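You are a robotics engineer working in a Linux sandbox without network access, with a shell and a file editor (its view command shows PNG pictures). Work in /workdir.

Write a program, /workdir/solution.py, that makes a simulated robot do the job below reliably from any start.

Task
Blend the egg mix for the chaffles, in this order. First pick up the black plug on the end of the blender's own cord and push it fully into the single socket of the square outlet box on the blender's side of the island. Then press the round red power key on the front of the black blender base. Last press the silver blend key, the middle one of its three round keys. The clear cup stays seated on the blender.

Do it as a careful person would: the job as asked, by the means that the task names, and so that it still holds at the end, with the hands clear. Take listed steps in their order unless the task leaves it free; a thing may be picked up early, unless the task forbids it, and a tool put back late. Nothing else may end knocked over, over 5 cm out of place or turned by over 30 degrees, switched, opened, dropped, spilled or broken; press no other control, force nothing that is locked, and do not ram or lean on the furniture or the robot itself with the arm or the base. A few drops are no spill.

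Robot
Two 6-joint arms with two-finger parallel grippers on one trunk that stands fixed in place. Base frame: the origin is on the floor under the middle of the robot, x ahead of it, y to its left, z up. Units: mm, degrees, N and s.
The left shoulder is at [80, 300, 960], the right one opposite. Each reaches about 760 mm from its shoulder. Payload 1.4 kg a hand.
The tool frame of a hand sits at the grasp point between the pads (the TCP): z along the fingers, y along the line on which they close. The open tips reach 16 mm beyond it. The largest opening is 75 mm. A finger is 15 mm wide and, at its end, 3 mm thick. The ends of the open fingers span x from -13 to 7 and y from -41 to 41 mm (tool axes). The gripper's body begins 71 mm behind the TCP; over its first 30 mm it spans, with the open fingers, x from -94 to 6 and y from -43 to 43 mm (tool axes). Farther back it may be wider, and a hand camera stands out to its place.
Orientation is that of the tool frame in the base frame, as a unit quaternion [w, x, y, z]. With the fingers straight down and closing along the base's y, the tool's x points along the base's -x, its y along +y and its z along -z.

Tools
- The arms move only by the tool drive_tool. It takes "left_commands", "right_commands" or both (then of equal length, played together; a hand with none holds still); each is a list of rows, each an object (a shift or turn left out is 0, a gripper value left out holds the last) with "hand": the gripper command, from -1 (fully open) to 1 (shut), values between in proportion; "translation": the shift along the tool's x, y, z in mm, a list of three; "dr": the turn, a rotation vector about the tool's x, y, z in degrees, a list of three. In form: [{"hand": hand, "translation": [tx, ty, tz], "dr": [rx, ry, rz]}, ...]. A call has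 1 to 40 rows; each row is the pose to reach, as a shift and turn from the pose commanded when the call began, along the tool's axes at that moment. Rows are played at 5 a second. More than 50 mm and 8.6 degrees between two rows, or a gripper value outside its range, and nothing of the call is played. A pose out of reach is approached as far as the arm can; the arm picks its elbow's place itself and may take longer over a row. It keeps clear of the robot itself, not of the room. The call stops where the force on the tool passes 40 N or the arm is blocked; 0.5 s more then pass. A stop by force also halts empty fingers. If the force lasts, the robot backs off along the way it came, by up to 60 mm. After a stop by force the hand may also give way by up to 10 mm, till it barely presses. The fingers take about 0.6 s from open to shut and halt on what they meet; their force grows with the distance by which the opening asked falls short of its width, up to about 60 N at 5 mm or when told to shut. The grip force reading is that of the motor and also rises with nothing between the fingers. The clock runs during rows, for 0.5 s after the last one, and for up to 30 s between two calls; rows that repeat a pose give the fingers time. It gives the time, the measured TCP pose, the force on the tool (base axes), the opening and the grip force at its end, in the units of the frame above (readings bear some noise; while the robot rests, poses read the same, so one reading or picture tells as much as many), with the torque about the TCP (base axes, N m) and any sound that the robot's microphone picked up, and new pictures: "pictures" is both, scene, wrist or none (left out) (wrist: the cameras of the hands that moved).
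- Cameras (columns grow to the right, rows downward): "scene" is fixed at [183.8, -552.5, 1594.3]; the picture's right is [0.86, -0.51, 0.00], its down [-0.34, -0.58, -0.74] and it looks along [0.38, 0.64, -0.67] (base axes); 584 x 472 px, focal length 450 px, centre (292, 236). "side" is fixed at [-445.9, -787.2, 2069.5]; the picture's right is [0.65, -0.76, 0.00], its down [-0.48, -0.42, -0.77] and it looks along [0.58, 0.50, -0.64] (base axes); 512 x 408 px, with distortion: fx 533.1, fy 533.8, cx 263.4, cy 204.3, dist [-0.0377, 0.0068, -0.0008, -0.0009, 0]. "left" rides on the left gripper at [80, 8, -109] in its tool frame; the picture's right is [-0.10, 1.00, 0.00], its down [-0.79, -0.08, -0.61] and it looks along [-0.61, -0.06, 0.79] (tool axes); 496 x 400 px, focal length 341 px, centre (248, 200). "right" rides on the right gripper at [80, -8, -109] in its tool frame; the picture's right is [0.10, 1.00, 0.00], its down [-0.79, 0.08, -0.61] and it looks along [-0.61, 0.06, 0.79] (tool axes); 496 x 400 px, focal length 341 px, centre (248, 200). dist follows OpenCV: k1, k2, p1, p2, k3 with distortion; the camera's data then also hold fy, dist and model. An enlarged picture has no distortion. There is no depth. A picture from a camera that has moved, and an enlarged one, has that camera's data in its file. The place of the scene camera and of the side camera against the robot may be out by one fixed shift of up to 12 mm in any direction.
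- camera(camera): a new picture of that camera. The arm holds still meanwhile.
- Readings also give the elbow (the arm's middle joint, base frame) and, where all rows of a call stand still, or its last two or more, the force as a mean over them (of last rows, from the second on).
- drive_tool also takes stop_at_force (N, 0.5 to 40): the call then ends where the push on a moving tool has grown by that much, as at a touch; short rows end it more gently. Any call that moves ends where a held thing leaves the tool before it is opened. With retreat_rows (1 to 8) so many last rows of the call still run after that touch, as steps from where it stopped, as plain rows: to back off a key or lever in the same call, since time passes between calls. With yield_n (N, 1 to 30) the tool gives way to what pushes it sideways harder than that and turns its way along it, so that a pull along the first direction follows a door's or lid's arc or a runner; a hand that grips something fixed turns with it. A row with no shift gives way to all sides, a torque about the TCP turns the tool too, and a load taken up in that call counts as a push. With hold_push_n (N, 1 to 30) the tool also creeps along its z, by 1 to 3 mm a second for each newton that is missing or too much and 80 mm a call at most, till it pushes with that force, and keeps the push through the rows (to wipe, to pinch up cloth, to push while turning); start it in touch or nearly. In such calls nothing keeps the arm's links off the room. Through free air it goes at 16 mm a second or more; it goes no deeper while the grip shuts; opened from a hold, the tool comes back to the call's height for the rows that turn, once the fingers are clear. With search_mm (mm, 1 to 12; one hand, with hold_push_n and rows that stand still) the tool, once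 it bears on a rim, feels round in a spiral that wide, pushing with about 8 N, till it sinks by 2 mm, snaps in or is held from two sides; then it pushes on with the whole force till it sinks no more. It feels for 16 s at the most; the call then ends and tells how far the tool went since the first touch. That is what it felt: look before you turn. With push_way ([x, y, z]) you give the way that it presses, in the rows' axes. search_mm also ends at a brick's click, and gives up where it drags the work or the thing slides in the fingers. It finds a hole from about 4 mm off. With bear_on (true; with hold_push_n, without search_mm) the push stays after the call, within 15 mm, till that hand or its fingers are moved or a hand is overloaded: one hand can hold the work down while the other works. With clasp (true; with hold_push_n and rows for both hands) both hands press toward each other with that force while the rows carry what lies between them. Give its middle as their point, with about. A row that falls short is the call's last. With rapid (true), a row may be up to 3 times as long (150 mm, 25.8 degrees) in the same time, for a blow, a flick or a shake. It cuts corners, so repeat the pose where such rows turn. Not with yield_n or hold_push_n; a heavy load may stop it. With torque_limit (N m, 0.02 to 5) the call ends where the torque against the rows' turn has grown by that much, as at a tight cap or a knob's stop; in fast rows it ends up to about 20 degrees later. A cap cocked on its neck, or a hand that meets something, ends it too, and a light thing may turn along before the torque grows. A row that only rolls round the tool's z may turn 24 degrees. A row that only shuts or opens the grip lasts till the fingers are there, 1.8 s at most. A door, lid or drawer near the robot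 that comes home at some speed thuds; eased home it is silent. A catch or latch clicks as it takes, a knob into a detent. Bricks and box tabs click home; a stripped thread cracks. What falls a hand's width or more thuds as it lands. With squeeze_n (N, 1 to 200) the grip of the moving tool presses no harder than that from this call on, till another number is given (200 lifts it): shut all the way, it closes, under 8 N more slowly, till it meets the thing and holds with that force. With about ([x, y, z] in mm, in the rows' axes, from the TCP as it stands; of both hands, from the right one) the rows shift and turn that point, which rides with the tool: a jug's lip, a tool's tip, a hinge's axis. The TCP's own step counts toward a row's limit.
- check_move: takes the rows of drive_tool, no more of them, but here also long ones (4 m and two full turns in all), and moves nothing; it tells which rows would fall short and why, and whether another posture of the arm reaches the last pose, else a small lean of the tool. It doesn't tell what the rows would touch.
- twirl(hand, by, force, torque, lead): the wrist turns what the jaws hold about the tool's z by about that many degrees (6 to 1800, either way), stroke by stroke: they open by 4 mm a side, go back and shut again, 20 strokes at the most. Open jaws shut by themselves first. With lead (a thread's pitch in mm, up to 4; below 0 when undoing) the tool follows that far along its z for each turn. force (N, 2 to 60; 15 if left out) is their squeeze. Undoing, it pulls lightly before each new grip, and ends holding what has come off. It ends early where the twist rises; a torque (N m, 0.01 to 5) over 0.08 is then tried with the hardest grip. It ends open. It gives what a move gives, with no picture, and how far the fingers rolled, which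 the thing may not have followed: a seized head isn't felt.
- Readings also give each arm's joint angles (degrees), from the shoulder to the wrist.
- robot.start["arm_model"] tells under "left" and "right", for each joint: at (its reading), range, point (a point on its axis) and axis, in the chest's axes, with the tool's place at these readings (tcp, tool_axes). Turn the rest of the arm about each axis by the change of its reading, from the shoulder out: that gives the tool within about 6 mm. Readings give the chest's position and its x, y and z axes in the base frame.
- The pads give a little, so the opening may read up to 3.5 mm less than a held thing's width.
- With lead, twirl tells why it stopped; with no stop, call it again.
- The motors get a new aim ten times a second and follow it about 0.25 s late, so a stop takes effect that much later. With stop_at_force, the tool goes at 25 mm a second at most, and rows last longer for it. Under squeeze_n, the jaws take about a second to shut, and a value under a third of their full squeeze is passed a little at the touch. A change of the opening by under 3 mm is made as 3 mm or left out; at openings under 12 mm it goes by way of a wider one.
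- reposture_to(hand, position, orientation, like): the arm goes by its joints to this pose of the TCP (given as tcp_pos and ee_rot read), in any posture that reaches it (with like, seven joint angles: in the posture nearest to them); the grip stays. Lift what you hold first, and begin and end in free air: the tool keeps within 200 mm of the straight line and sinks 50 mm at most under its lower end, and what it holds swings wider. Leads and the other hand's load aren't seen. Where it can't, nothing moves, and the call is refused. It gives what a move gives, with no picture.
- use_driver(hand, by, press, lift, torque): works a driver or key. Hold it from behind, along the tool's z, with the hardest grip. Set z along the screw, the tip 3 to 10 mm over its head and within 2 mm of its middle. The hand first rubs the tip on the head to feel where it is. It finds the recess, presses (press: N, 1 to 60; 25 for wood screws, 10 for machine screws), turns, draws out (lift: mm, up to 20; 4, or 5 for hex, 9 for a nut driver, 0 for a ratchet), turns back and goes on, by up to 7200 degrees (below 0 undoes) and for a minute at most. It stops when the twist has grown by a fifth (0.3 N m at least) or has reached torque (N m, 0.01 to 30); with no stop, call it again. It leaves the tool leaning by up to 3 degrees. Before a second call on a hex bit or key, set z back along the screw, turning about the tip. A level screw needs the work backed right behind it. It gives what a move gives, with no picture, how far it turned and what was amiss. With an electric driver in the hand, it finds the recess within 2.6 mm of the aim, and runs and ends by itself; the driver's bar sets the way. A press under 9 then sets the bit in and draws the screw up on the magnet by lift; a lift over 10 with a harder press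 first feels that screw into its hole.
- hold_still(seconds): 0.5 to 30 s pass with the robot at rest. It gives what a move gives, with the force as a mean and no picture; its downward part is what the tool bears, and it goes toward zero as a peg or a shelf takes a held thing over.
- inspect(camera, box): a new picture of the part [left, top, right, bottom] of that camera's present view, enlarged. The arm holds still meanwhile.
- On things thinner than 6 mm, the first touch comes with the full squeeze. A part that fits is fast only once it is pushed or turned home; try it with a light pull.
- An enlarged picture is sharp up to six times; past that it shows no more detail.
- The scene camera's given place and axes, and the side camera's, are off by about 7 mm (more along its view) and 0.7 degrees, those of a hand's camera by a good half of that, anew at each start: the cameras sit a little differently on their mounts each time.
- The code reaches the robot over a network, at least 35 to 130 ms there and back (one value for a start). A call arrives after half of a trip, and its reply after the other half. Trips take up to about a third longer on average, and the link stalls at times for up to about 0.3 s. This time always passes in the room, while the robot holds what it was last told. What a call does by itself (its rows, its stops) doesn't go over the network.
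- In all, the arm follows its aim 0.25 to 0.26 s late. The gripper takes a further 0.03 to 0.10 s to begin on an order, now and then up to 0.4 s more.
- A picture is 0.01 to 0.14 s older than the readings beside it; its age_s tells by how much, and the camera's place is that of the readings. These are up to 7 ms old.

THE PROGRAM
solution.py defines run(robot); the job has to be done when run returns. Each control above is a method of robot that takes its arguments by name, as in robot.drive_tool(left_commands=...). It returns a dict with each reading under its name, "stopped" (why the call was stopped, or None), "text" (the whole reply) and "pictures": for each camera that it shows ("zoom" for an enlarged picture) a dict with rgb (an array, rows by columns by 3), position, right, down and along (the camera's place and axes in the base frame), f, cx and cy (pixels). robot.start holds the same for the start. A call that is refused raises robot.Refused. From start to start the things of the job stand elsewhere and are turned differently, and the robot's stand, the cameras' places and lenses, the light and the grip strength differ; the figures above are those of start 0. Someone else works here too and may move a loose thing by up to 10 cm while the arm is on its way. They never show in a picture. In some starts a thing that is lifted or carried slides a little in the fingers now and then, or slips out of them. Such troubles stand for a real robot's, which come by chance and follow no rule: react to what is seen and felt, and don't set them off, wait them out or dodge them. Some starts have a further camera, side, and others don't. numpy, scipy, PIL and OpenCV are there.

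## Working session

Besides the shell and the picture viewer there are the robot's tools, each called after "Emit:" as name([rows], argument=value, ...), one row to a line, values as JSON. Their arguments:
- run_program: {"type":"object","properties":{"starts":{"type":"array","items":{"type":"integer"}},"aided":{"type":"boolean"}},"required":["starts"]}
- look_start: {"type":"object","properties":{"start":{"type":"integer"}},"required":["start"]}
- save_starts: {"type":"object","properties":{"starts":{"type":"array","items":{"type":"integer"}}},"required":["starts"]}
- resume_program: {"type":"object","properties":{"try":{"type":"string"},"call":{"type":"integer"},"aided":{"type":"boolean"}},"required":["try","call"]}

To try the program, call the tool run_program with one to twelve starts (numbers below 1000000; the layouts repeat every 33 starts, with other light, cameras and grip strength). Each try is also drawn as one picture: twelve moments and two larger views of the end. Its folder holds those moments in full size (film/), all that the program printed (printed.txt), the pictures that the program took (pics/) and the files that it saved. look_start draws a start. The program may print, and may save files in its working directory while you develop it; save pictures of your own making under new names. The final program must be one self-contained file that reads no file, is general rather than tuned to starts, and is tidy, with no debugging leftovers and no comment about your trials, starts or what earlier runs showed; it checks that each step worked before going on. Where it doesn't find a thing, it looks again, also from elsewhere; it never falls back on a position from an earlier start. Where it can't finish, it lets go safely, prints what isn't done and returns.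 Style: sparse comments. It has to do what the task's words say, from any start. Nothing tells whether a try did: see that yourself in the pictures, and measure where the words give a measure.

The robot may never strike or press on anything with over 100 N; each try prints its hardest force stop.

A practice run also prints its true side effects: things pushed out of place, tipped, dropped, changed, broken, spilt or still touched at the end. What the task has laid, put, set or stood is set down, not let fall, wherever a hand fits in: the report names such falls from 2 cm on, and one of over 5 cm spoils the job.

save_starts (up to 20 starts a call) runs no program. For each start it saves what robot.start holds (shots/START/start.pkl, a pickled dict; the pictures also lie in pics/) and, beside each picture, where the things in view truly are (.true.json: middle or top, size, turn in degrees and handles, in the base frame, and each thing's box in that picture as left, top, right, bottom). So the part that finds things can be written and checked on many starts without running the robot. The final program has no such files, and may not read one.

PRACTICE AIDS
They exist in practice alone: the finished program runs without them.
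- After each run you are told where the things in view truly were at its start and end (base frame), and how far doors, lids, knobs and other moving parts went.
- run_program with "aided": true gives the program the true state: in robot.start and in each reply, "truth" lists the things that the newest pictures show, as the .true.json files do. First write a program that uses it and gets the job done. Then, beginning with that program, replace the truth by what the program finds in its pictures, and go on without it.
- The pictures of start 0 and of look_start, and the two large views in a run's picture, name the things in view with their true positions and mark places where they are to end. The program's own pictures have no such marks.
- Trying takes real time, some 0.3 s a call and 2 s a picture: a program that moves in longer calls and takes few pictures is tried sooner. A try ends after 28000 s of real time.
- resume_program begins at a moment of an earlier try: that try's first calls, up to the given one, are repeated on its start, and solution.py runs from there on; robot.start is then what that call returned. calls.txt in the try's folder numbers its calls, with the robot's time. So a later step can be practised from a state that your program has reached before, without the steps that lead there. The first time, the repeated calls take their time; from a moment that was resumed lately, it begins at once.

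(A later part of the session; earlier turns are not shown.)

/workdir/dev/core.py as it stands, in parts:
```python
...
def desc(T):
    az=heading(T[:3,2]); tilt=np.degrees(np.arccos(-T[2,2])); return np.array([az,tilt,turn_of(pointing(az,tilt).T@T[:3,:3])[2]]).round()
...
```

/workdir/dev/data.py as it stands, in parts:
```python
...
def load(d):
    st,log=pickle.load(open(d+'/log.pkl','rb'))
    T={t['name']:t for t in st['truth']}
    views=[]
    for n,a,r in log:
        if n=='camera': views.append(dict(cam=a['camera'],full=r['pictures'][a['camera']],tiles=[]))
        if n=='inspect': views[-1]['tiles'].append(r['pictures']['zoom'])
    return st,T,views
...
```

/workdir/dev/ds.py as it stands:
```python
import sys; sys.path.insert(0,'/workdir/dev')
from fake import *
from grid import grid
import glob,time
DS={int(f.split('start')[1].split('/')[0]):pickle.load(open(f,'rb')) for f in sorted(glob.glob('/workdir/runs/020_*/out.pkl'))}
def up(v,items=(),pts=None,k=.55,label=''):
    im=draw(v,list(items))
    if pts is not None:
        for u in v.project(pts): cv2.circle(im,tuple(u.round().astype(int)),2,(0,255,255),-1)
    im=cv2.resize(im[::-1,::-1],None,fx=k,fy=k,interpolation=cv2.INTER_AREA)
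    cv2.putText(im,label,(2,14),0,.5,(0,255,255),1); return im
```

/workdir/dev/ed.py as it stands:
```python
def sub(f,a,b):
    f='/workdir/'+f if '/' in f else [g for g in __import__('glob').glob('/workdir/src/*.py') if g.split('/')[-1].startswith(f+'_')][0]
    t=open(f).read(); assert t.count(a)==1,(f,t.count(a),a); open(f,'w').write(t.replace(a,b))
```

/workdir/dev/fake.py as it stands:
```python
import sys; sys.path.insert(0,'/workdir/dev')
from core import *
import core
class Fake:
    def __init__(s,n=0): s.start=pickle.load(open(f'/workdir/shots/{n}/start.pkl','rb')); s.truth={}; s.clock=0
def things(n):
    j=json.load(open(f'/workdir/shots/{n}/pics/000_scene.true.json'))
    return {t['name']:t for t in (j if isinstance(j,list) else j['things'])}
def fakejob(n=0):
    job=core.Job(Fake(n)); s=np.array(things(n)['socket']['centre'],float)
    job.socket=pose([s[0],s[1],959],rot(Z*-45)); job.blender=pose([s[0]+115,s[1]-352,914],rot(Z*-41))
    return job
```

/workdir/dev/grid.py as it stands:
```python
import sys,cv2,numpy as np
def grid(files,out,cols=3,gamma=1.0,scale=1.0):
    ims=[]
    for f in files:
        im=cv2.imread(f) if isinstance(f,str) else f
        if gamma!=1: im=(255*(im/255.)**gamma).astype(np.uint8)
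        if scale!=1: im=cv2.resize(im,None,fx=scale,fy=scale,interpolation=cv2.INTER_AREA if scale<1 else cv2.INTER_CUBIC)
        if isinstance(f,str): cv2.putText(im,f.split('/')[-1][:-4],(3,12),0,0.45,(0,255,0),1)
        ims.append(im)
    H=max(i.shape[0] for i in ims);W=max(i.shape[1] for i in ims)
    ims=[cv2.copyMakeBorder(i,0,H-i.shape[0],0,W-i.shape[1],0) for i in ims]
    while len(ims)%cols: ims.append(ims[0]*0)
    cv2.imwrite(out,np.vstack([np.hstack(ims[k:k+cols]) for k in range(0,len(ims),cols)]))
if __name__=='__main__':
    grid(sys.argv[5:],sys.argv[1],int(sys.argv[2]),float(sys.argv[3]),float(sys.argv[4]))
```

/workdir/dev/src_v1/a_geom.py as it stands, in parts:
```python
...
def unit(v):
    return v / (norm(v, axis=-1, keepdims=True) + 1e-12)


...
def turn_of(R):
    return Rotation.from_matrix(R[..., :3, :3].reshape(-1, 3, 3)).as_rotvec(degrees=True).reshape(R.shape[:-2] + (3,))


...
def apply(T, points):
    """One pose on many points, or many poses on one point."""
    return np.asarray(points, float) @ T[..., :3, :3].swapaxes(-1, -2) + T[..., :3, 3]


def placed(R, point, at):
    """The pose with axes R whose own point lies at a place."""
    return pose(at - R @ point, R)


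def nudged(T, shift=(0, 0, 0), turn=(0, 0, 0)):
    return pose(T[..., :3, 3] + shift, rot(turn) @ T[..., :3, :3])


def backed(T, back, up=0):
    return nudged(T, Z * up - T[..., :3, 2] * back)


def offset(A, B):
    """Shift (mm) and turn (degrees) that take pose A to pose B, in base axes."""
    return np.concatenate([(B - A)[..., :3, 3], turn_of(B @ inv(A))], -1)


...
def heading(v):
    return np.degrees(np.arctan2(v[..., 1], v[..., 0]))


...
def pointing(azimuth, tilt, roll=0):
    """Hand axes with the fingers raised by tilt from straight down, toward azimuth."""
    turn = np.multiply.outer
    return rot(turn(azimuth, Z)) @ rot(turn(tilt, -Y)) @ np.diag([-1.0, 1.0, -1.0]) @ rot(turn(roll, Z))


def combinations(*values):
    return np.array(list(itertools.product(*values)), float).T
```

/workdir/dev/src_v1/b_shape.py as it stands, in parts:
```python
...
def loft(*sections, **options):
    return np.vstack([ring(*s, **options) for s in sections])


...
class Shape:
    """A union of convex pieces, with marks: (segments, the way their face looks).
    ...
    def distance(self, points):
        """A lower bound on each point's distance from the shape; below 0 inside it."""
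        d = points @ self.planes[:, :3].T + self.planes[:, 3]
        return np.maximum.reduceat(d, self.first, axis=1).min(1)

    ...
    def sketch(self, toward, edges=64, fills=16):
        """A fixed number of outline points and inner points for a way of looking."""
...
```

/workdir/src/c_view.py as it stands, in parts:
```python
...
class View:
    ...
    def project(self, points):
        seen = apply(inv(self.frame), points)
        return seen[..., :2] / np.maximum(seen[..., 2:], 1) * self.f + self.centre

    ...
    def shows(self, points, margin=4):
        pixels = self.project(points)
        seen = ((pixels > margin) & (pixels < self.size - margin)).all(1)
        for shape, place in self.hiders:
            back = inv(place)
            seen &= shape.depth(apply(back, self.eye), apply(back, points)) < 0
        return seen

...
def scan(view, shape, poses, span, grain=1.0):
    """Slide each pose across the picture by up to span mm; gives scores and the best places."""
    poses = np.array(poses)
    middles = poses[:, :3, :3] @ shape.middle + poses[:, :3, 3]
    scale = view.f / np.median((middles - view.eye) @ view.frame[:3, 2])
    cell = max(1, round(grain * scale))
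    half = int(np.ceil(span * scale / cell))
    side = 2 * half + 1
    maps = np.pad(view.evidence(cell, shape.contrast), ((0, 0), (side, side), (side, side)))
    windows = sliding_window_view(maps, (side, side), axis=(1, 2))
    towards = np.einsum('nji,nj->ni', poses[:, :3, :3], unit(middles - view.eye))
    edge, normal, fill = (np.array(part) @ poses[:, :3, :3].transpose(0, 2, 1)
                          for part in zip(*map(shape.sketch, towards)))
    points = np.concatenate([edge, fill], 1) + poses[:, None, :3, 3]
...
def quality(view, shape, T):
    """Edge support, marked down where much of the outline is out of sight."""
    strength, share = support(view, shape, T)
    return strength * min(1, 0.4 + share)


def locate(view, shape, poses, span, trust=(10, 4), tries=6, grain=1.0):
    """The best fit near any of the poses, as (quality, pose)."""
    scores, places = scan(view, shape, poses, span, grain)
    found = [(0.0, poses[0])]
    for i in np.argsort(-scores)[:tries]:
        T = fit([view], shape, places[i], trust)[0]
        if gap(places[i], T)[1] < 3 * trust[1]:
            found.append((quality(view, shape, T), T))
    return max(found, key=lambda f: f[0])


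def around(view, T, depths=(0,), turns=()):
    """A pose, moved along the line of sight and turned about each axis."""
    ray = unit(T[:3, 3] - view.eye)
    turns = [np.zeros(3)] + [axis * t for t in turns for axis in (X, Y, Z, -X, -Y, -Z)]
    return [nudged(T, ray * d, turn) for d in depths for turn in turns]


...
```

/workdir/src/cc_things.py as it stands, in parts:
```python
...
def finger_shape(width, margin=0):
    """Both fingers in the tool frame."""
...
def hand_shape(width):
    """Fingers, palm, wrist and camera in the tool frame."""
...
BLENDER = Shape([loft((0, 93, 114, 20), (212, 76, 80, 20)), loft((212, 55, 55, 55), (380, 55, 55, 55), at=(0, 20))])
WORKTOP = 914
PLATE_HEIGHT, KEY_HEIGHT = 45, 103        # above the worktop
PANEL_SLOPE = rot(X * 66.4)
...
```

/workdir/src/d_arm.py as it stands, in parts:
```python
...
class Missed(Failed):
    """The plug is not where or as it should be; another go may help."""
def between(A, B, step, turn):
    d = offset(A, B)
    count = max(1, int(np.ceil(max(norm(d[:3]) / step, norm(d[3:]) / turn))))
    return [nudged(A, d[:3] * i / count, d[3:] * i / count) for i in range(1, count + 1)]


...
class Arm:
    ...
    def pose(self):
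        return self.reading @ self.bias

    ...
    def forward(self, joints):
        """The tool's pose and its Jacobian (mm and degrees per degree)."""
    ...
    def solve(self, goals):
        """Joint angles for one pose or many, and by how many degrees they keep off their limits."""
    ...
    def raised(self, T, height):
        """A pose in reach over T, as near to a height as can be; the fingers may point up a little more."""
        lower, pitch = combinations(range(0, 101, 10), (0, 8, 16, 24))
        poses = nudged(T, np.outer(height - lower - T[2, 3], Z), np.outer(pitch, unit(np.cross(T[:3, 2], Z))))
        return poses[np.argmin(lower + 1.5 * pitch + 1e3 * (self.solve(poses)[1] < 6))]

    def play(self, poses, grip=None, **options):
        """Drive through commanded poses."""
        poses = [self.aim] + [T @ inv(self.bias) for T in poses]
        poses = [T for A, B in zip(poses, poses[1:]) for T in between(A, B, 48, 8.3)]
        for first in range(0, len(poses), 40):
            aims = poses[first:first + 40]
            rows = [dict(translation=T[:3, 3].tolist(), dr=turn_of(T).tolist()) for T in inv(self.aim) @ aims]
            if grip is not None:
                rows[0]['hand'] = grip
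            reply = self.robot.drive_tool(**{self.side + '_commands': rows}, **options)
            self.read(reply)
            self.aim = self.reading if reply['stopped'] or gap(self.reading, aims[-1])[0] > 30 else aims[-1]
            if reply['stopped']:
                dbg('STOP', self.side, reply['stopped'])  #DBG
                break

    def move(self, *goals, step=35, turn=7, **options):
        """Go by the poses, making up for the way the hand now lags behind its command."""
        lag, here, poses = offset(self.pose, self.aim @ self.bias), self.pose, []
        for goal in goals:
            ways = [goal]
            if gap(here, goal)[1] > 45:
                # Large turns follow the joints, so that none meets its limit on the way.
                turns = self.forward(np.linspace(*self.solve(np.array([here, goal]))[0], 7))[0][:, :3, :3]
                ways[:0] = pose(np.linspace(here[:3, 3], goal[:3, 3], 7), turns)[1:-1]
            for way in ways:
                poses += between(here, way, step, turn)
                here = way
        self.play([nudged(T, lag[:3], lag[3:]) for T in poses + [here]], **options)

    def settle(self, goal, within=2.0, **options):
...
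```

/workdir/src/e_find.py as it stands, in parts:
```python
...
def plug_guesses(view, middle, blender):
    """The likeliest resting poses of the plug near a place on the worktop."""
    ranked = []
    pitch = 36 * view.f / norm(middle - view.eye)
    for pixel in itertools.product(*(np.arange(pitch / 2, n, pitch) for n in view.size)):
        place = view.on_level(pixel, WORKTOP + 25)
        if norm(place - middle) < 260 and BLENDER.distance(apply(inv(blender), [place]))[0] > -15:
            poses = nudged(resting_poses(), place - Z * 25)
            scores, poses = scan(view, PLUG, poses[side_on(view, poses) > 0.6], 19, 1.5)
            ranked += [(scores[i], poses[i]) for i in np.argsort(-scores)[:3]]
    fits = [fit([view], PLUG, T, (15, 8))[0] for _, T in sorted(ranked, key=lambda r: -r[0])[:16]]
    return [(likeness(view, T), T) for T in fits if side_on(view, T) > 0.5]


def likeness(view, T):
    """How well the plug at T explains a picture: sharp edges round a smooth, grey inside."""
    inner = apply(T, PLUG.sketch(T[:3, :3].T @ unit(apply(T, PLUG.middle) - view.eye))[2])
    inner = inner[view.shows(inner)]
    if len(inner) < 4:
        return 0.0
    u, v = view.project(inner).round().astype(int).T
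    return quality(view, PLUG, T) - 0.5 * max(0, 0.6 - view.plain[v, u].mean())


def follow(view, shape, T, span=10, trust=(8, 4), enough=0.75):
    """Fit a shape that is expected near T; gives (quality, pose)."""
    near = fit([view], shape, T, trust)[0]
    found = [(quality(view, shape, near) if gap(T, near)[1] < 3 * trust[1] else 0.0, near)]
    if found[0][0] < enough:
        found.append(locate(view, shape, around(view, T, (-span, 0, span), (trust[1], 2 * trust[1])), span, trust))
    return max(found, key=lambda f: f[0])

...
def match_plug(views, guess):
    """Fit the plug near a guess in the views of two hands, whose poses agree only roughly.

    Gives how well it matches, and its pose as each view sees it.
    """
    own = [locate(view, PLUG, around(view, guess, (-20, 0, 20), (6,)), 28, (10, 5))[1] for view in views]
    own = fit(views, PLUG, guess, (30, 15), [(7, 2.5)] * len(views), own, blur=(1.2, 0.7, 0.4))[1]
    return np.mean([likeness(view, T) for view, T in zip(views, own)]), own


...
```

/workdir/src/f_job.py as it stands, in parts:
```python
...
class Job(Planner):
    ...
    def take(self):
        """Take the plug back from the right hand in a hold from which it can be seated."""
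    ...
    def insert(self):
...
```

```bash
cd /workdir; for f in runs/0{11,12,13,14,15,16,17,19,22}_*/dbg.txt; do echo -n "$f: "; grep -h -E "pushed|^push" $f | cut -c1-40 | tr '\n' ';' | cut -c1-200; echo; done; python - <<'E'
import sys; sys.path.insert(0,'/workdir/dev')
from fake import *
for k,t in things(0).items(): print(k,t.get('size'),t.get('centre'))
E
```

```text
runs/011_*/dbg.txt: 
runs/012_*/dbg.txt: 
runs/013_start0/dbg.txt: 
runs/013_start13/dbg.txt: 
runs/013_start15/dbg.txt: 
runs/013_start27/dbg.txt: 
runs/014_start1/dbg.txt: pushed 27 snap;

runs/014_start13/dbg.txt: 
runs/014_start2/dbg.txt: 
runs/015_start0/dbg.txt: 
runs/016_start13/dbg.txt: 
runs/016_start18/dbg.txt: pushed 27 snap;

runs/016_start2/dbg.txt: pushed 27 None;pushed 31 None;

runs/017_start18/dbg.txt: 
runs/019_start10/dbg.txt: pushed 27 None;pushed 31 None;pushed 35 snap;

runs/019_start11/dbg.txt: pushed 27 snap;

runs/019_start12/dbg.txt: pushed 27 None;pushed 31 None;pushed 35 None;

runs/019_start14/dbg.txt: 
runs/019_start4/dbg.txt: pushed 27 None;

runs/019_start6/dbg.txt: 
runs/019_start7/dbg.txt: pushed 27 None;pushed 31 None;pushed 35 None;

runs/019_start8/dbg.txt: pushed 27 snap;

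runs/022_start0/dbg.txt: 
runs/022_start13/dbg.txt: pushed 28  6.57;pushed 31  6.14;pushed 34  4.65;pushed 36  5.28;pushed 28  nan;pushed 31  nan;pushed 34  nan;pushed 36  nan;

runs/022_start15/dbg.txt: 
runs/022_start18/dbg.txt: pushed 28  nan;pushed 31  nan;pushed 34  5.72;pushed 36  5.92;

runs/022_start2/dbg.txt: 
runs/022_start4/dbg.txt: 
runs/022_start6/dbg.txt: 
runs/022_start7/dbg.txt: pushed 28 snap -0.22;

blender plug [32.0, 20.0, 67.0] [582.0, 13.0, 947.0]
socket [84.0, 84.0, 22.0] [589.0, 243.0, 948.0]
power key None [620.0, -157.0, 1016.0]
blend key None [647.0, -181.0, 1016.0]
blender cord None [589.0, 67.0, 933.0]
pulse key None [674.0, -204.0, 1016.0]
measuring jug [173.0, 120.0, 145.0] [712.0, 316.0, 986.0]
blender base [186.0, 229.0, 212.0] [704.0, -109.0, 1020.0]
blender lid [107.0, 107.0, 38.0] [721.0, -96.0, 1107.0]grep: runs/011_*/dbg.txt: No such file or directory
grep: runs/012_*/dbg.txt: No such file or directory
```

```bash
cd /workdir/dev; cat > p2.py <<'E'
from ed import sub
# arm
sub('d','''        """A pose in reach over T, as near to a height as can be; the fingers may point up a little more."""
        lower, pitch = combinations(range(0, 101, 10), (0, 8, 16, 24))
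        poses = nudged(T, np.outer(height - lower - T[2, 3], Z), np.outer(pitch, unit(np.cross(T[:3, 2], Z))))
        return poses[np.argmin(lower + 1.5 * pitch + 1e3 * (self.solve(poses)[1] < 6))]
''','''        """A pose in reach over T, as near to a height as can be; the hand may turn a little for it."""
        rise, pitch, yaw = combinations(np.linspace(0, max(0, height - T[2, 3]), 9), (0, 8, 16, 24), (0, -15, 15, -30, 30))
        pitched = nudged(T, turn=np.outer(pitch, unit(np.cross(T[:3, 2], Z))))
        poses = nudged(pitched, np.outer(rise, Z), np.outer(yaw, Z))
        return poses[np.argmax(rise - 1.5 * pitch - 1.5 * abs(yaw) - 1e3 * (self.solve(poses)[1] < 4))]

    def path(self, A, B, step, turn):
        """Poses from A to B: straight where the arm can follow, else nearer to the way that its joints take."""
        line = np.array(between(A, B, step, turn))
        arc = self.forward(np.linspace(*self.solve(np.array([A, B]))[0], len(line) + 1)[1:])[0]
        ways = [line] if gap(A, B)[1] < 45 else []
        ways += [pose((line + part * (arc - line))[:, :3, 3], arc[:, :3, :3]) for part in (0, 0.3, 0.6, 1)]
        way = next((way for way in ways if self.solve(way)[1].min() > -3), ways[0])
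        return [*way[:-1], B]
''')
sub('d','''        lag, here, poses = offset(self.pose, self.aim @ self.bias), self.pose, []
        for goal in goals:
            ways = [goal]
            if gap(here, goal)[1] > 45:
                # Large turns follow the joints, so that none meets its limit on the way.
                turns = self.forward(np.linspace(*self.solve(np.array([here, goal]))[0], 7))[0][:, :3, :3]
                ways[:0] = pose(np.linspace(here[:3, 3], goal[:3, 3], 7), turns)[1:-1]
            for way in ways:
                poses += between(here, way, step, turn)
                here = way
        self.play([nudged(T, lag[:3], lag[3:]) for T in poses + [here]], **options)
''','''        lag = offset(self.pose, self.aim @ self.bias)
        poses = [T for A, B in zip((self.pose, *goals), goals) for T in self.path(A, B, step, turn)]
        self.play([nudged(T, lag[:3], lag[3:]) for T in poses + poses[-1:]], **options)
''')
sub('d','''            if reply['stopped']:
''','''            if gap(self.reading, aims[-1])[0] > 22 and not reply['stopped']: dbg('SHORT', self.side, offset(self.reading, aims[-1]), self.joints, desc(aims[-1]), self.solve(aims @ self.bias)[1].round(), {k: v for k, v in reply.items() if not k.startswith(('left', 'right', 'chest', 'text', 'truth', 'pict', 'clock')) and v})  #DBG
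            if reply['stopped']:
''')
# view
sub('c','''    scale = view.f / np.median((middles - view.eye) @ view.frame[:3, 2])
''','''    scale = view.f / max(60, np.median((middles - view.eye) @ view.frame[:3, 2]))
''')
sub('c','''def locate(view, shape, poses, span, trust=(10, 4), tries=6, grain=1.0):
    """The best fit near any of the poses, as (quality, pose)."""
    scores, places = scan(view, shape, poses, span, grain)
''','''def likeness(view, shape, T):
    """Like quality, but the inside has to be smooth and grey too."""
    inner = apply(T, shape.sketch(T[:3, :3].T @ unit(apply(T, shape.middle) - view.eye))[2])
    inner = inner[view.shows(inner)]
    if len(inner) < 4:
        return 0.0
    u, v = view.project(inner).round().astype(int).T
    return quality(view, shape, T) - 0.5 * max(0, 0.6 - view.plain[v, u].mean())


def locate(view, shape, poses, span, trust=(10, 4), tries=6, judge=quality):
    """The best fit near any of the poses, as (score, pose)."""
    scores, places = scan(view, shape, poses, span)
''')
sub('c','''            found.append((quality(view, shape, T), T))
''','''            found.append((judge(view, shape, T), T))
''')
sub('e','''def likeness(view, T):
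    """How well the plug at T explains a picture: sharp edges round a smooth, grey inside."""
    inner = apply(T, PLUG.sketch(T[:3, :3].T @ unit(apply(T, PLUG.middle) - view.eye))[2])
    inner = inner[view.shows(inner)]
    if len(inner) < 4:
        return 0.0
    u, v = view.project(inner).round().astype(int).T
    return quality(view, PLUG, T) - 0.5 * max(0, 0.6 - view.plain[v, u].mean())


def follow(view, shape, T, span=10, trust=(8, 4), enough=0.75):
    """Fit a shape that is expected near T; gives (quality, pose)."""
    near = fit([view], shape, T, trust)[0]
    found = [(quality(view, shape, near) if gap(T, near)[1] < 3 * trust[1] else 0.0, near)]
    if found[0][0] < enough:
        found.append(locate(view, shape, around(view, T, (-span, 0, span), (trust[1], 2 * trust[1])), span, trust))
''','''def follow(view, shape, T, span=10, trust=(8, 4), enough=0.75, judge=quality):
    """Fit a shape that is expected near T; gives (score, pose)."""
    near = fit([view], shape, T, trust)[0]
    found = [(judge(view, shape, near) if gap(T, near)[1] < 3 * trust[1] else 0.0, near)]
    if found[0][0] < enough:
        poses = around(view, T, (-span, 0, span), (trust[1], 2 * trust[1]))
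        found.append(locate(view, shape, poses, span, trust, judge=judge))
''')
sub('e','[(likeness(view, T), T) for T in fits','[(likeness(view, PLUG, T), T) for T in fits')
sub('e','''    own = [locate(view, PLUG, around(view, guess, (-20, 0, 20), (6,)), 28, (10, 5))[1] for view in views]
    own = fit(views, PLUG, guess, (30, 15), [(7, 2.5)] * len(views), own, blur=(1.2, 0.7, 0.4))[1]
    return np.mean([likeness(view, T) for view, T in zip(views, own)]), own
''','''    found = [locate(view, PLUG, around(view, guess, (-20, 0, 20), (6,)), 28, (10, 5), judge=likeness) for view in views]
    best = max(found, key=lambda f: f[0])[1]
    own = [T if gap(T, best)[0] < 22 else follow(view, PLUG, best, 10, judge=likeness)[1]
           for view, (_, T) in zip(views, found)]
    own = fit(views, PLUG, best, (30, 15), [(7, 2.5)] * len(views), own, blur=(1.2, 0.7, 0.4))[1]
    return [likeness(view, PLUG, T) for view, T in zip(views, own)], own
''')
sub('cc','''WORKTOP = 914
''','''OUTLET = Shape([loft((-45, 56, 56, 8), (8, 56, 56, 8))])      # the socket's box, with room to spare
WORKTOP = 914
''')
E
python p2.py
cat > ../src/ee_plan.py <<'E'
# ---------------------------------------------------------------- planning

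BEST_SLANT, SLANTS = 58, (44, 72)     # between fingers and pins, for a hold from which the plug can be seated
PIN_SPAN = 24


def slant(held):
    return np.degrees(np.arctan2(-held[..., 0, 2], -held[..., 2, 2]))


def twist(spin):
    """How far the cord is twisted, in degrees, for a spin as Planner.spun gives it."""
    return 2 * np.degrees(np.arctan2(spin[..., 2], spin[..., 3]))


def room_between(a, A, b, B):
    """The clearance of shape a at pose A from shape b at pose B."""
    return min(b.distance(apply(inv(B) @ A, a.skin)).min(), a.distance(apply(inv(A) @ B, b.skin)).min())


def girth(grasp):
    """How wide the plug is between the fingers of a hand at this pose in its frame."""
    along = apply(grasp, PAD)[2]
    if along < -2:
        return PIN_SPAN
    return 20 if abs(grasp[0, 1]) < 0.7 else 32 if along < 12 else 30


def pin_grasps():
    """Poses of a hand, in the plug's frame, with a finger on the outside of each pin."""
    grasps = []
    for half, pitch in itertools.product((0, 180), (0, -25, 25, -50, 50, 75)):
        R = rot(Z * half) @ rot(X * pitch) @ rot(Z * 90)
        fingers = finger_shape(PIN_SPAN).skin @ R.T - R @ PAD
        grasps.append(placed(R, PAD, -Z * (5 + fingers[abs(fingers[:, 1]) < 12, 2].max())))
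    return grasps


class Planner:
    """Chooses poses for both hands among the things on the worktop."""

    def __init__(self, left, right):
        self.left, self.right = left, right
        self.socket = self.blender = None
        self.cord = np.zeros((0, 3))            # points of the cord in the frame of the resting plug
        self.spin = np.array([0, 0, 0, 1.0])

    def spun(self, plugs, spin):
        """The plug's quaternion, from where its cord is untwisted, after the shortest turn from spin.

        The sign keeps count of the way round that the cord is wound.
        """
        untwisted = self.blender[:3, :3] @ rot(Z * 90)
        q = Rotation.from_matrix(untwisted.T @ plugs[..., :3, :3]).as_quat()
        return q * np.sign((q * spin).sum(-1, keepdims=True))

    def clearance(self, T, width=75):
        """The room between a hand at T and the worktop, the blender and the outlet box."""
        points = apply(T, hand_shape(width).skin)
        rooms = [shape.distance(apply(inv(place), points)).min()
                 for shape, place in ((BLENDER, self.blender), (OUTLET, self.socket)) if place is not None]
        return min(rooms + [points[:, 2].min() - WORKTOP])

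    @property
    def seat(self):
        """The plug in the socket with its cord bent toward the blender; any other way it gets under the plug."""
        return self.socket if apply(inv(self.socket), self.blender[:3, 3])[0] > 0 else self.socket @ HALF_TURN

    def seatable(self, held, spin):
        """Whether the left hand can seat the plug when it holds it so, without winding the cord up."""
        along = apply(inv(held), PAD)[..., 2]
        fits = (SLANTS[0] < slant(held)) & (slant(held) < SLANTS[1]) & (abs(held[..., 1, 2]) < 0.3)
        fits &= (12 < along) & (along < 28) & (abs(twist(self.spun(self.seat, spin))) < 180)
        return fits & (self.left.solve(nudged(self.seat, Z * 25) @ inv(held))[1] > 3)

    def grasp(self, plug, near=None):
        """The left hand's pose, in the frame of a resting plug, to grip it."""
        tilts, alongs = (range(34, 67, 4), (19,)) if plug[2, 2] > 0.6 else (range(14, 67, 6), (19, 5))
        azimuth, tilt, roll, along = combinations(range(-90, 61, 4), tilts, (0, -15, 15, -30, 30), alongs)
        R = pointing(azimuth, tilt, roll)
        faces = np.vstack([plug[:3, :2].T, -plug[:3, :2].T])
        faces = faces[np.argmax(R[:, :, 1] @ faces.T, 1)]
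        skew = np.degrees(np.arccos(np.minimum((faces * R[:, :, 1]).sum(1), 1)))
        change = 0 * skew if near is None else norm(turn_of(R @ near[:3, :3].T), axis=1)
        good = (skew < 36) & (change < 25)
        if not good.any():
            raise Missed('the plug has turned away')
        R, faces, skew, roll, along, change = (part[good] for part in (R, faces, skew, roll, along, change))
        points = apply(plug, np.outer(along, Z))
        hands = placed(R, PAD, np.maximum(points, [-np.inf, -np.inf, WORKTOP + 12]))
        squared = rot(unit(np.cross(faces, R[:, :, 1])) * skew[:, None]) @ plug[:3, :3]
        held = inv(hands) @ pose(points - squared[:, :, 2] * along[:, None], squared)
        spare = np.minimum(self.left.solve(hands)[1], self.left.solve(backed(hands, 75, 20))[1])
        sight = norm(np.cross(plug[:3, 2], unit(apply(hands, self.left.mount[:3, 3]) - points)), axis=1)
        worth = 0.5 * np.minimum(spare, 20) + 25 * np.minimum(sight, 0.7) + 0.5 * along
        worth -= 0.4 * skew + 2 * np.maximum(0, skew - 17) + 0.15 * abs(roll) + 0.5 * change
        # A hold that is not fit for the socket costs one hand-over, or two if the cord is much twisted.
        hand_overs = 0.03 * abs(slant(held) - 30) + 0.15 * np.maximum(0, twist(self.spin) - heading(R[:, :, 2]) - 65)
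        worth += np.where(self.seatable(held, self.spin), 30 - 0.4 * abs(slant(held) - BEST_SLANT), -hand_overs)
        best, chosen = -np.inf, None
        for i in np.argsort(-worth):
            if spare[i] < 2 or worth[i] < best:
                continue
            grasp = inv(plug) @ hands[i]
            total = worth[i] - 1.5 * np.clip(12 - self.room_from_cord(grasp), 0, 16)
            if total > best:
                room = min(self.clearance(backed(hands[i], *way), 56) for way in ((0, 0), (38, 0), (75, 20)))
                if room > 1.5 and total - max(0, 8 - room) > best:
                    best, chosen = total - max(0, 8 - room), grasp
                    info = (*desc(hands[i]), along[i], skew[i], slant(held[i]), girth(chosen), spare[i], room, self.room_from_cord(grasp), sight[i], best)  #DBG
        if chosen is None:
            raise Missed('the plug cannot be gripped where it lies')
        dbg('  grasp az %d tilt %d roll %d at %d skew %d slant %d girth %d spare %d room %d free %d sight %.1f worth %d' % info, 'twist %d' % twist(self.spin))  #DBG
        return chosen

    def room_from_cord(self, grasp):
        """How near the open hand comes to the cord on its way in."""
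        points = apply(inv(grasp), self.cord) + np.outer(range(0, 61, 15), Z)[:, None]
        return hand_shape(girth(grasp) + 18).distance(points.reshape(-1, 3)).min(initial=np.inf)

    def meeting_poses(self):
        """Poses of the right hand for a hand-over beside the blender, and what each is worth."""
        azimuth, tilt, roll = combinations(range(10, 101, 15), (55, 70, 85, 100), range(-100, 101, 20))
        places = apply(self.blender, [(-165, -70, 125), (-175, 0, 125), (-210, -60, 135), (-250, -90, 135)])
        rights = placed(pointing(azimuth, tilt, roll), PAD, places[:, None]).reshape(-1, 4, 4)
        worth = np.minimum(self.right.solve(rights)[1], self.right.solve(backed(rights, 70))[1])
        worth = np.minimum(worth, 25) - np.repeat([0, 0, 4, 12], len(roll))
        rights, worth = rights[worth > 0], worth[worth > 0]
        worth = np.minimum(worth, [self.clearance(T, 48) - 10 for T in rights])
        return rights[worth > 0], worth[worth > 0]

    def meeting(self, rights, worth, pins, grasp):
        """The best pose of the plug for both hands to hold it at once, as (worth, pose)."""
        width = girth(grasp) + 22
        room = room_between(hand_shape(48), pins, hand_shape(width), grasp)
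        plugs = rights @ inv(pins)
        lefts = plugs @ grasp
        easy = (worth > -np.inf) & (lefts[:, 0, 2] > 0) & (lefts[:, 2, 2] < 0.4)
        if room > 1 and easy.any():
            plugs, lefts = plugs[easy], lefts[easy]
            spare = np.minimum(self.left.solve(lefts)[1], self.left.solve(backed(lefts, 70))[1])
            apart = np.degrees(np.arccos(np.clip(pins[:3, 2] @ grasp[:3, 2], -1, 1)))
            total = np.minimum(worth[easy], spare) + min(room, 8) + 0.2 * min(0, apart - 110)
            # The cord should leave away from the right hand, and bend down or toward the blender.
            bend = plugs[:, :3, 0] @ unit(self.blender[:3, 0] - Z)
            total += 10 * plugs[:, :3, 2] @ unit(Y + Z) + 20 * np.minimum(0, bend - 0.45)
            for i in np.argsort(-total):
                if spare[i] > 3 and self.clearance(lefts[i], width) > 15:
                    return total[i], plugs[i]
        return -np.inf, None

    def taking(self, rights, worth, pins, spin):
        """How the left hand can take the plug from the right one: (worth, the plug's pose, the grasp).

        The last of the three holds is only a step toward the first.
        """
        spins = self.spun(rights @ inv(pins), spin)
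        plans = []
        for azimuth, twists, bonus in ((0, (-200, 40), 0), (90, (-250, -60), -10), (-90, (-60, 80), -45)):
            grasp = placed(pointing(azimuth, BEST_SLANT), PAD, WAIST)
            allowed = (spins @ spin > 0.45) & (twists[0] < twist(spins)) & (twist(spins) < twists[1])
            total, plug = self.meeting(rights, np.where(allowed, worth, -np.inf), pins, grasp)
            if plug is not None and (azimuth < 0 or self.seatable(inv(grasp), self.spun(plug, spin))):
                plans.append((total + bonus, plug, grasp))
        return max(plans, key=lambda p: p[0], default=None)

    def giving(self, held):
        """Ways for the left hand to give the plug to the right one, best first: (the plug's pose, the grasp)."""
        rights, worth = self.meeting_poses()
        plans = []
        for pins in pin_grasps():
            excess = np.maximum(0, abs(twist(self.spun(rights @ inv(pins), self.spin))) - 200)
            total, plug = self.meeting(rights, worth - 0.5 * excess, pins, inv(held))
            back = self.taking(rights, worth, pins, self.spun(plug, self.spin)) if plug is not None else None
            if back is not None:
                plans.append((total + back[0] - 0.08 * gap(plug, back[1])[1] + 30 * pins[2, 2], plug, pins))
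        return [plan[1:] for plan in sorted(plans, key=lambda p: -p[0])]

    def laying(self, arm):
        """The pose in which a hand lays the plug on the worktop beside the blender."""
        R = pointing(*combinations(range(-75, 91, 15), range(30, 71, 10), range(-90, 91, 30)))
        turns = R @ arm.held[:3, :3]
        heights = turns[:, 2] @ PLUG.middle - (turns[:, 2] @ PLUG.corners.T).min(1)
        hands = placed(R, apply(arm.held, PLUG.middle), apply(self.blender, [-160, -10, 1]) + np.outer(heights, Z))
        spare = np.minimum(arm.solve(hands)[1], arm.solve(backed(hands, 60, 15))[1])
        for i in np.argsort(heights + 0.1 * norm(offset(arm.pose, hands)[:, 3:], axis=1)):
            for up in (0, 5, 10):
                if spare[i] > 2 and self.clearance(nudged(hands[i], Z * up), 56) > 2:
                    return nudged(hands[i], Z * up)
        return arm.pose
E
cat > t12.py <<'E'
from ds import *
TR=pickle.load(open('/tmp/tr.pkl','rb'))
def chain(job,held):
    for k in range(3):
        if job.seatable(held,job.spin): print('  SEAT',twist(job.spun(job.seat,job.spin)).round()); return
        P=job.giving(held)
        if not P: print('  NO PLAN'); return
        pl,pins=P[0]; job.spin=job.spun(pl,job.spin)
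        print('  give L',desc(pl@inv(held)),'R',desc(pl@pins),'cord',pl[:3,2],'hook',pl[:3,0],apply(inv(job.blender),pl[:3,3]).round(),len(P),'tw',twist(job.spin).round(),'pitch',np.degrees(np.arccos(pins[2,2])).round())
        _,pl,gr=job.taking(*job.meeting_poses(),pins,job.spin); job.spin=job.spun(pl,job.spin); held=inv(gr)
        print('  take L',desc(pl@gr),'R',desc(pl@pins),'cord',pl[:3,2],'hook',pl[:3,0],apply(inv(job.blender),pl[:3,3]).round(),girth(gr),'tw',twist(job.spin).round())
if __name__=='__main__':
  job=fakejob(0)
  for n,e in DS.items():
    if sys.argv[1:] and str(n) not in sys.argv: continue
    job.socket,job.blender=e['socket'],e['blender']
    own,cord,ev=TR[n]; turn=HALF_TURN if cord[4,0]<0 else np.eye(4); sure=np.argmax(np.cumsum(ev-.27))+1
    plug=own[1]@turn; job.cord=apply(turn,cord[:sure]); plug[2,3]+=WORKTOP-apply(plug,PLUG.corners)[:,2].min()
    wrap=heading(job.cord[min(24,sure-1)]); e0=np.radians(-70*np.sign(wrap)*(abs(wrap)>70)); job.spin=job.spun(plug,np.array([0,0,np.sin(e0),np.cos(e0)]))
    print('==',n,n%33,'hook',heading(plug[:3,0]).round(),'tilt',np.degrees(np.arccos(plug[2,2])).round(),sure); t0=time.time()
    g=job.grasp(plug); t1=time.time(); held=inv(g); across=held[:3,np.argmax(abs(held[1,:2]))]; sq=rot(np.degrees(np.cross(across,Y*np.sign(across[1])))); P=apply(g,PAD); held=placed(sq@held[:3,:3],P,PAD)
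    chain(job,held); print('  %.1fs %.1fs'%(t1-t0,time.time()-t1))
E
python t12.py 2>&1 | cut -c1-170
```

```text
calib left 0.94 [-1.6  1.4 -2.6  0.   0.1 -0. ]
calib right 0.96 [-0.4  0.6 -3.6  0.   0.1 -0. ]
== 33 0 hook 169.0 tilt 1.0 30
  grasp az -10 tilt 42 roll 0 at 19 skew 0 slant 41 girth 20 spare 30 room 28 free -3 sight 1.0 worth 3 twist 119
  give L [-63.  89. -62.] R [ 70.  85. -20.] cord [0.2 0.9 0.3] hook [-0.9  0.3 -0.3] [-216.  -50.  139.] 4 tw 98.0 pitch 25.0
  take L [-43.  81. -96.] R [ 55.  85. -80.] cord [ 0.2  1.  -0. ] hook [-0.2  0.  -1. ] [-171.  -59.  125.] 30 tw 41.0
  give L [ -68.   84. -100.] R [ 55.  85. 100.] cord [ 0.6  0.8 -0.1] hook [-0.2  0.  -1. ] [-211.  -48.  134.] 8 tw 15.0 pitch 0.0
  take L [ -77.   60. -118.] R [55. 85. 40.] cord [ 0.6  0.8 -0.1] hook [ 0.6 -0.5 -0.6] [-166.  -58.  124.] 20 tw -45.0
  SEAT -92.0
  0.2s 1.5s
== 35 2 hook 58.0 tilt 6.0 30
  grasp az -30 tilt 46 roll 0 at 19 skew 2 slant 52 girth 30 spare 46 room 28 free 13 sight 1.0 worth 35 twist 9
  give L [-64.  81. -97.] R [ 40.  85. 100.] cord [ 0.4  0.9 -0. ] hook [-0.2  0.1 -1. ] [-169.  -57.  125.] 8 tw 27.0 pitch 25.0
  take L [ -76.   55. -149.] R [55. 85. 60.] cord [ 0.2  0.9 -0.3] hook [ 0.4 -0.3 -0.9] [-216.  -48.  131.] 20 tw 3.0
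  SEAT -96.0
  0.2s 0.9s
== 36 3 hook -62.0 tilt 5.0 30
  grasp az -62 tilt 58 roll 0 at 19 skew 4 slant 59 girth 20 spare 42 room 17 free 14 sight 1.0 worth 64 twist -110
  SEAT -94.0
  0.3s 0.0s
== 37 4 hook 109.0 tilt 8.0 30
  grasp az 18 tilt 54 roll 0 at 19 skew 5 slant 48 girth 30 spare 43 room 29 free 13 sight 1.0 worth 34 twist 66
  give L [-67.  82. -98.] R [ 40.  85. 100.] cord [ 0.4  0.9 -0. ] hook [-0.2  0.1 -1. ] [-170.  -57.  125.] 9 tw 33.0 pitch 25.0
  take L [ -76.   55. -149.] R [55. 85. 60.] cord [ 0.2  0.9 -0.3] hook [ 0.4 -0.3 -0.9] [-218.  -49.  131.] 20 tw 9.0
  SEAT -88.0
  0.2s 0.8s
== 46 13 hook 150.0 tilt 2.0 29
  grasp az -30 tilt 50 roll 0 at 19 skew 2 slant 50 girth 20 spare 22 room 28 free -6 sight 1.0 worth 1 twist 101
  give L [-55.  94. -62.] R [ 70.  85. -20.] cord [0.2 0.9 0.3] hook [-0.9  0.3 -0.3] [-216.  -50.  139.] 4 tw 100.0 pitch 25.0
  take L [-43.  81. -96.] R [ 55.  85. -80.] cord [ 0.2  1.  -0. ] hook [-0.2  0.  -1. ] [-171.  -59.  125.] 30 tw 43.0
  give L [ -68.   84. -100.] R [ 55.  85. 100.] cord [ 0.6  0.8 -0.1] hook [-0.2  0.  -1. ] [-211.  -48.  134.] 8 tw 17.0 pitch 0.0
  take L [ -55.   76. -105.] R [70. 85. 20.] cord [ 0.3  0.9 -0.1] hook [ 0.9 -0.3 -0.3] [-214.  -49.  134.] 20 tw -48.0
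  SEAT -93.0
  0.2s 1.5s
== 47 14 hook 33.0 tilt 5.0 30
  grasp az 26 tilt 62 roll 0 at 19 skew 8 slant 59 girth 20 spare 31 room 5 free 14 sight 1.0 worth 60 twist -17
  SEAT -96.0
  0.2s 0.0s
== 48 15 hook -146.0 tilt 64.0 30
  grasp az -46 tilt 50 roll 0 at 19 skew 10 slant -14 girth 30 spare 50 room 8 free 2 sight 0.3 worth 8 twist -192
  give L [ -71.   68. -136.] R [ 85.  85. -40.] cord [-0.4  0.7  0.5] hook [ 0.8 -0.   0.6] [-259.  -87.  141.] 2 tw -65.0 pitch 50.0
  take L [-56.  92. -56.] R [ 55.  70. -20.] cord [0.3 0.8 0.5] hook [ 0.8 -0.4  0.3] [-169.  -61.  130.] 20 tw -86.0
  SEAT -92.0
  0.2s 0.8s
== 50 17 hook -132.0 tilt 67.0 30
  grasp az -42 tilt 44 roll 0 at 19 skew 0 slant -23 girth 30 spare 31 room 6 free 0 sight 0.2 worth 1 twist -177
  give L [ -78.   75. -138.] R [ 85.  85. -40.] cord [-0.4  0.7  0.5] hook [ 0.8 -0.   0.6] [-259.  -87.  141.] 3 tw -64.0 pitch 50.0
  take L [-63.  75. -64.] R [55. 70. -0.] cord [0.5 0.7 0.5] hook [ 0.8 -0.6 -0. ] [-167.  -60.  131.] 20 tw -80.0
  SEAT -91.0
  0.3s 1.1s
== 51 18 hook -53.0 tilt 94.0 29
  grasp az 6 tilt 44 roll 0 at 19 skew 7 slant -50 girth 20 spare 22 room 6 free 19 sight 0.3 worth 8 twist 143
  give L [-62.  78.  73.] R [70. 85. 20.] cord [ 0.3  0.9 -0.1] hook [ 0.9 -0.3 -0.3] [-214.  -49.  134.] 6 tw -48.0 pitch 0.0
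  take L [ -55.   76. -105.] R [70. 85. 20.] cord [ 0.3  0.9 -0.1] hook [ 0.9 -0.3 -0.3] [-214.  -49.  134.] 20 tw -48.0
  SEAT -93.0
  0.3s 0.9s
== 53 20 hook -172.0 tilt 5.0 30
  grasp az 22 tilt 62 roll 0 at 19 skew 14 slant 62 girth 20 spare 32 room 5 free 2 sight 1.0 worth 5 twist 139
  give L [-63.  88. -86.] R [55. 70.  0.] cord [0.6 0.8 0.1] hook [-0.8  0.6  0. ] [-166.  -58.  126.] 4 tw 96.0 pitch 25.0
  take L [-43.  81. -96.] R [ 55.  85. -80.] cord [ 0.2  1.  -0. ] hook [-0.2  0.  -1. ] [-171.  -59.  125.] 30 tw 42.0
  give L [ -68.   84. -100.] R [ 55.  85. 100.] cord [ 0.6  0.8 -0.1] hook [-0.2  0.  -1. ] [-211.  -48.  134.] 8 tw 16.0 pitch 0.0
  take L [ -55.   76. -105.] R [70. 85. 20.] cord [ 0.3  0.9 -0.1] hook [ 0.9 -0.3 -0.3] [-214.  -49.  134.] 20 tw -49.0
  SEAT -97.0
  0.2s 1.8s
== 61 28 hook 72.0 tilt 93.0 30
  grasp az -2 tilt 38 roll 15 at 19 skew 26 slant -55 girth 20 spare 18 room 2 free 21 sight 0.4 worth -14 twist 82
  give L [-54.  86.  94.] R [70. 70. -0.] cord [0.3 0.9 0.1] hook [ 0.9 -0.3 -0. ] [-215.  -49.  136.] 6 tw -67.0 pitch 25.0
  take L [-65.  80. -73.] R [55. 85.  0.] cord [0.5 0.8 0.3] hook [ 0.8 -0.6 -0. ] [-167.  -58.  129.] 20 tw -82.0
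  SEAT -94.0
  0.2s 1.1s
== 63 30 hook -117.0 tilt 4.0 30
  grasp az -26 tilt 58 roll 0 at 19 skew 0 slant 54 girth 30 spare 66 room 11 free 13 sight 1.0 worth 65 twist -168
  SEAT -94.0
  0.2s 0.0s
```

```bash
cd /workdir; grep -h -E "give L|take L" runs/022_start{2,4}/dbg.txt | head -4 | cut -c1-150; cd dev; cat > t16.py <<'E'
from t12 import *
job=fakejob(0)
for n in (48,50):
    e=DS[n]; job.socket,job.blender=e['socket'],e['blender']
    own,cord,ev=TR[n]; turn=HALF_TURN if cord[4,0]<0 else np.eye(4)
    plug=own[1]@turn; job.cord=apply(turn,cord); plug[2,3]+=WORKTOP-apply(plug,PLUG.corners)[:,2].min()
    az=heading(-plug[:3,2]); print(n,az)
    for along in (19,12,5,0):
        s=''
        for tilt in (14,20,26,38,50,62):
            H=placed(pointing(az,tilt),PAD,np.maximum(apply(plug,Z*along),[-1e9,-1e9,926])); g=inv(plug)@H
            s+=f' | t{tilt} free {job.room_from_cord(g):.0f} sp {min(job.left.solve(H)[1],job.left.solve(backed(H,75,20))[1]):.0f}/{job.left.solve(H)[1]:.0f} rm {job.clearance(H,56):.0f}'
        print(along,s)
E
python t16.py
```

```text
  give L [ -64.   85. -100.] R [ 55.  85. 100.] cord [ 0.6  0.8 -0.1] hook [-0.2  0.  -1. ] [ 512.6   62.  1048.1] 7
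  take L [ -55.   76. -105.] R [70. 85. 20.] cord [ 0.3  0.9 -0.1] hook [ 0.9 -0.3 -0.3] [ 509.7   61.6 1048.6] 20
  give L [ -71.   88. -102.] R [ 55.  85. 100.] cord [ 0.6  0.8 -0.1] hook [-0.2  0.  -1. ] [ 550.7   21.9 1038.1] 6
  take L [-52.  93. -93.] R [70. 85.  0.] cord [ 0.3  0.9 -0.1] hook [ 0.9 -0.3  0. ] [ 521.7   60.3 1046.2] 20
calib left 0.94 [-1.6  1.4 -2.6  0.   0.1 -0. ]
calib right 0.96 [-0.4  0.6 -3.6  0.   0.1 -0. ]
48 -56.462347219657865
19  | t14 free 0 sp -100/-100 rm 9 | t20 free 0 sp -100/-100 rm 9 | t26 free 0 sp -100/-100 rm 9 | t38 free -2 sp 12/29 rm 8 | t50 free -2 sp 39/49 rm 8 | t62 free -2 sp 36/41 rm -15
12  | t14 free -1 sp -100/-100 rm 6 | t20 free -0 sp -100/-100 rm 6 | t26 free -0 sp -100/-100 rm 6 | t38 free -1 sp 11/28 rm 5 | t50 free -1 sp 40/50 rm 5 | t62 free -2 sp 37/42 rm -18
5  | t14 free -1 sp -100/-100 rm 4 | t20 free -2 sp -100/-100 rm 3 | t26 free -2 sp -100/-100 rm 3 | t38 free -1 sp 11/26 rm 3 | t50 free -2 sp 40/50 rm 3 | t62 free -8 sp 37/42 rm -21
0  | t14 free 3 sp -100/-100 rm 4 | t20 free 1 sp -100/-100 rm 3 | t26 free 0 sp -100/-100 rm 3 | t38 free -2 sp 9/23 rm 3 | t50 free -2 sp 40/50 rm 3 | t62 free -10 sp 38/42 rm -21
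50 -41.66231652283654
19  | t14 free -4 sp -100/-100 rm 8 | t20 free -3 sp -100/-100 rm 8 | t26 free -2 sp -100/-100 rm 7 | t38 free -1 sp -100/-100 rm 7 | t50 free -5 sp 46/46 rm 7 | t62 free -7 sp 49/53 rm -16
12  | t14 free -2 sp -100/-100 rm 5 | t20 free -5 sp -100/-100 rm 5 | t26 free -5 sp -100/-100 rm 4 | t38 free -4 sp -100/-100 rm 4 | t50 free -4 sp 44/44 rm 4 | t62 free -8 sp 50/54 rm -19
5  | t14 free 1 sp -100/-100 rm 4 | t20 free -1 sp -100/-100 rm 3 | t26 free -4 sp -100/-100 rm 3 | t38 free -5 sp -100/-100 rm 3 | t50 free -5 sp 42/42 rm 3 | t62 free -8 sp 50/54 rm -21
0  | t14 free 3 sp -100/-100 rm 4 | t20 free 2 sp -100/-100 rm 3 | t26 free -1 sp -100/-100 rm 3 | t38 free -7 sp -100/-100 rm 3 | t50 free -5 sp 39/39 rm 3 | t62 free -11 sp 50/54 rm -21
```

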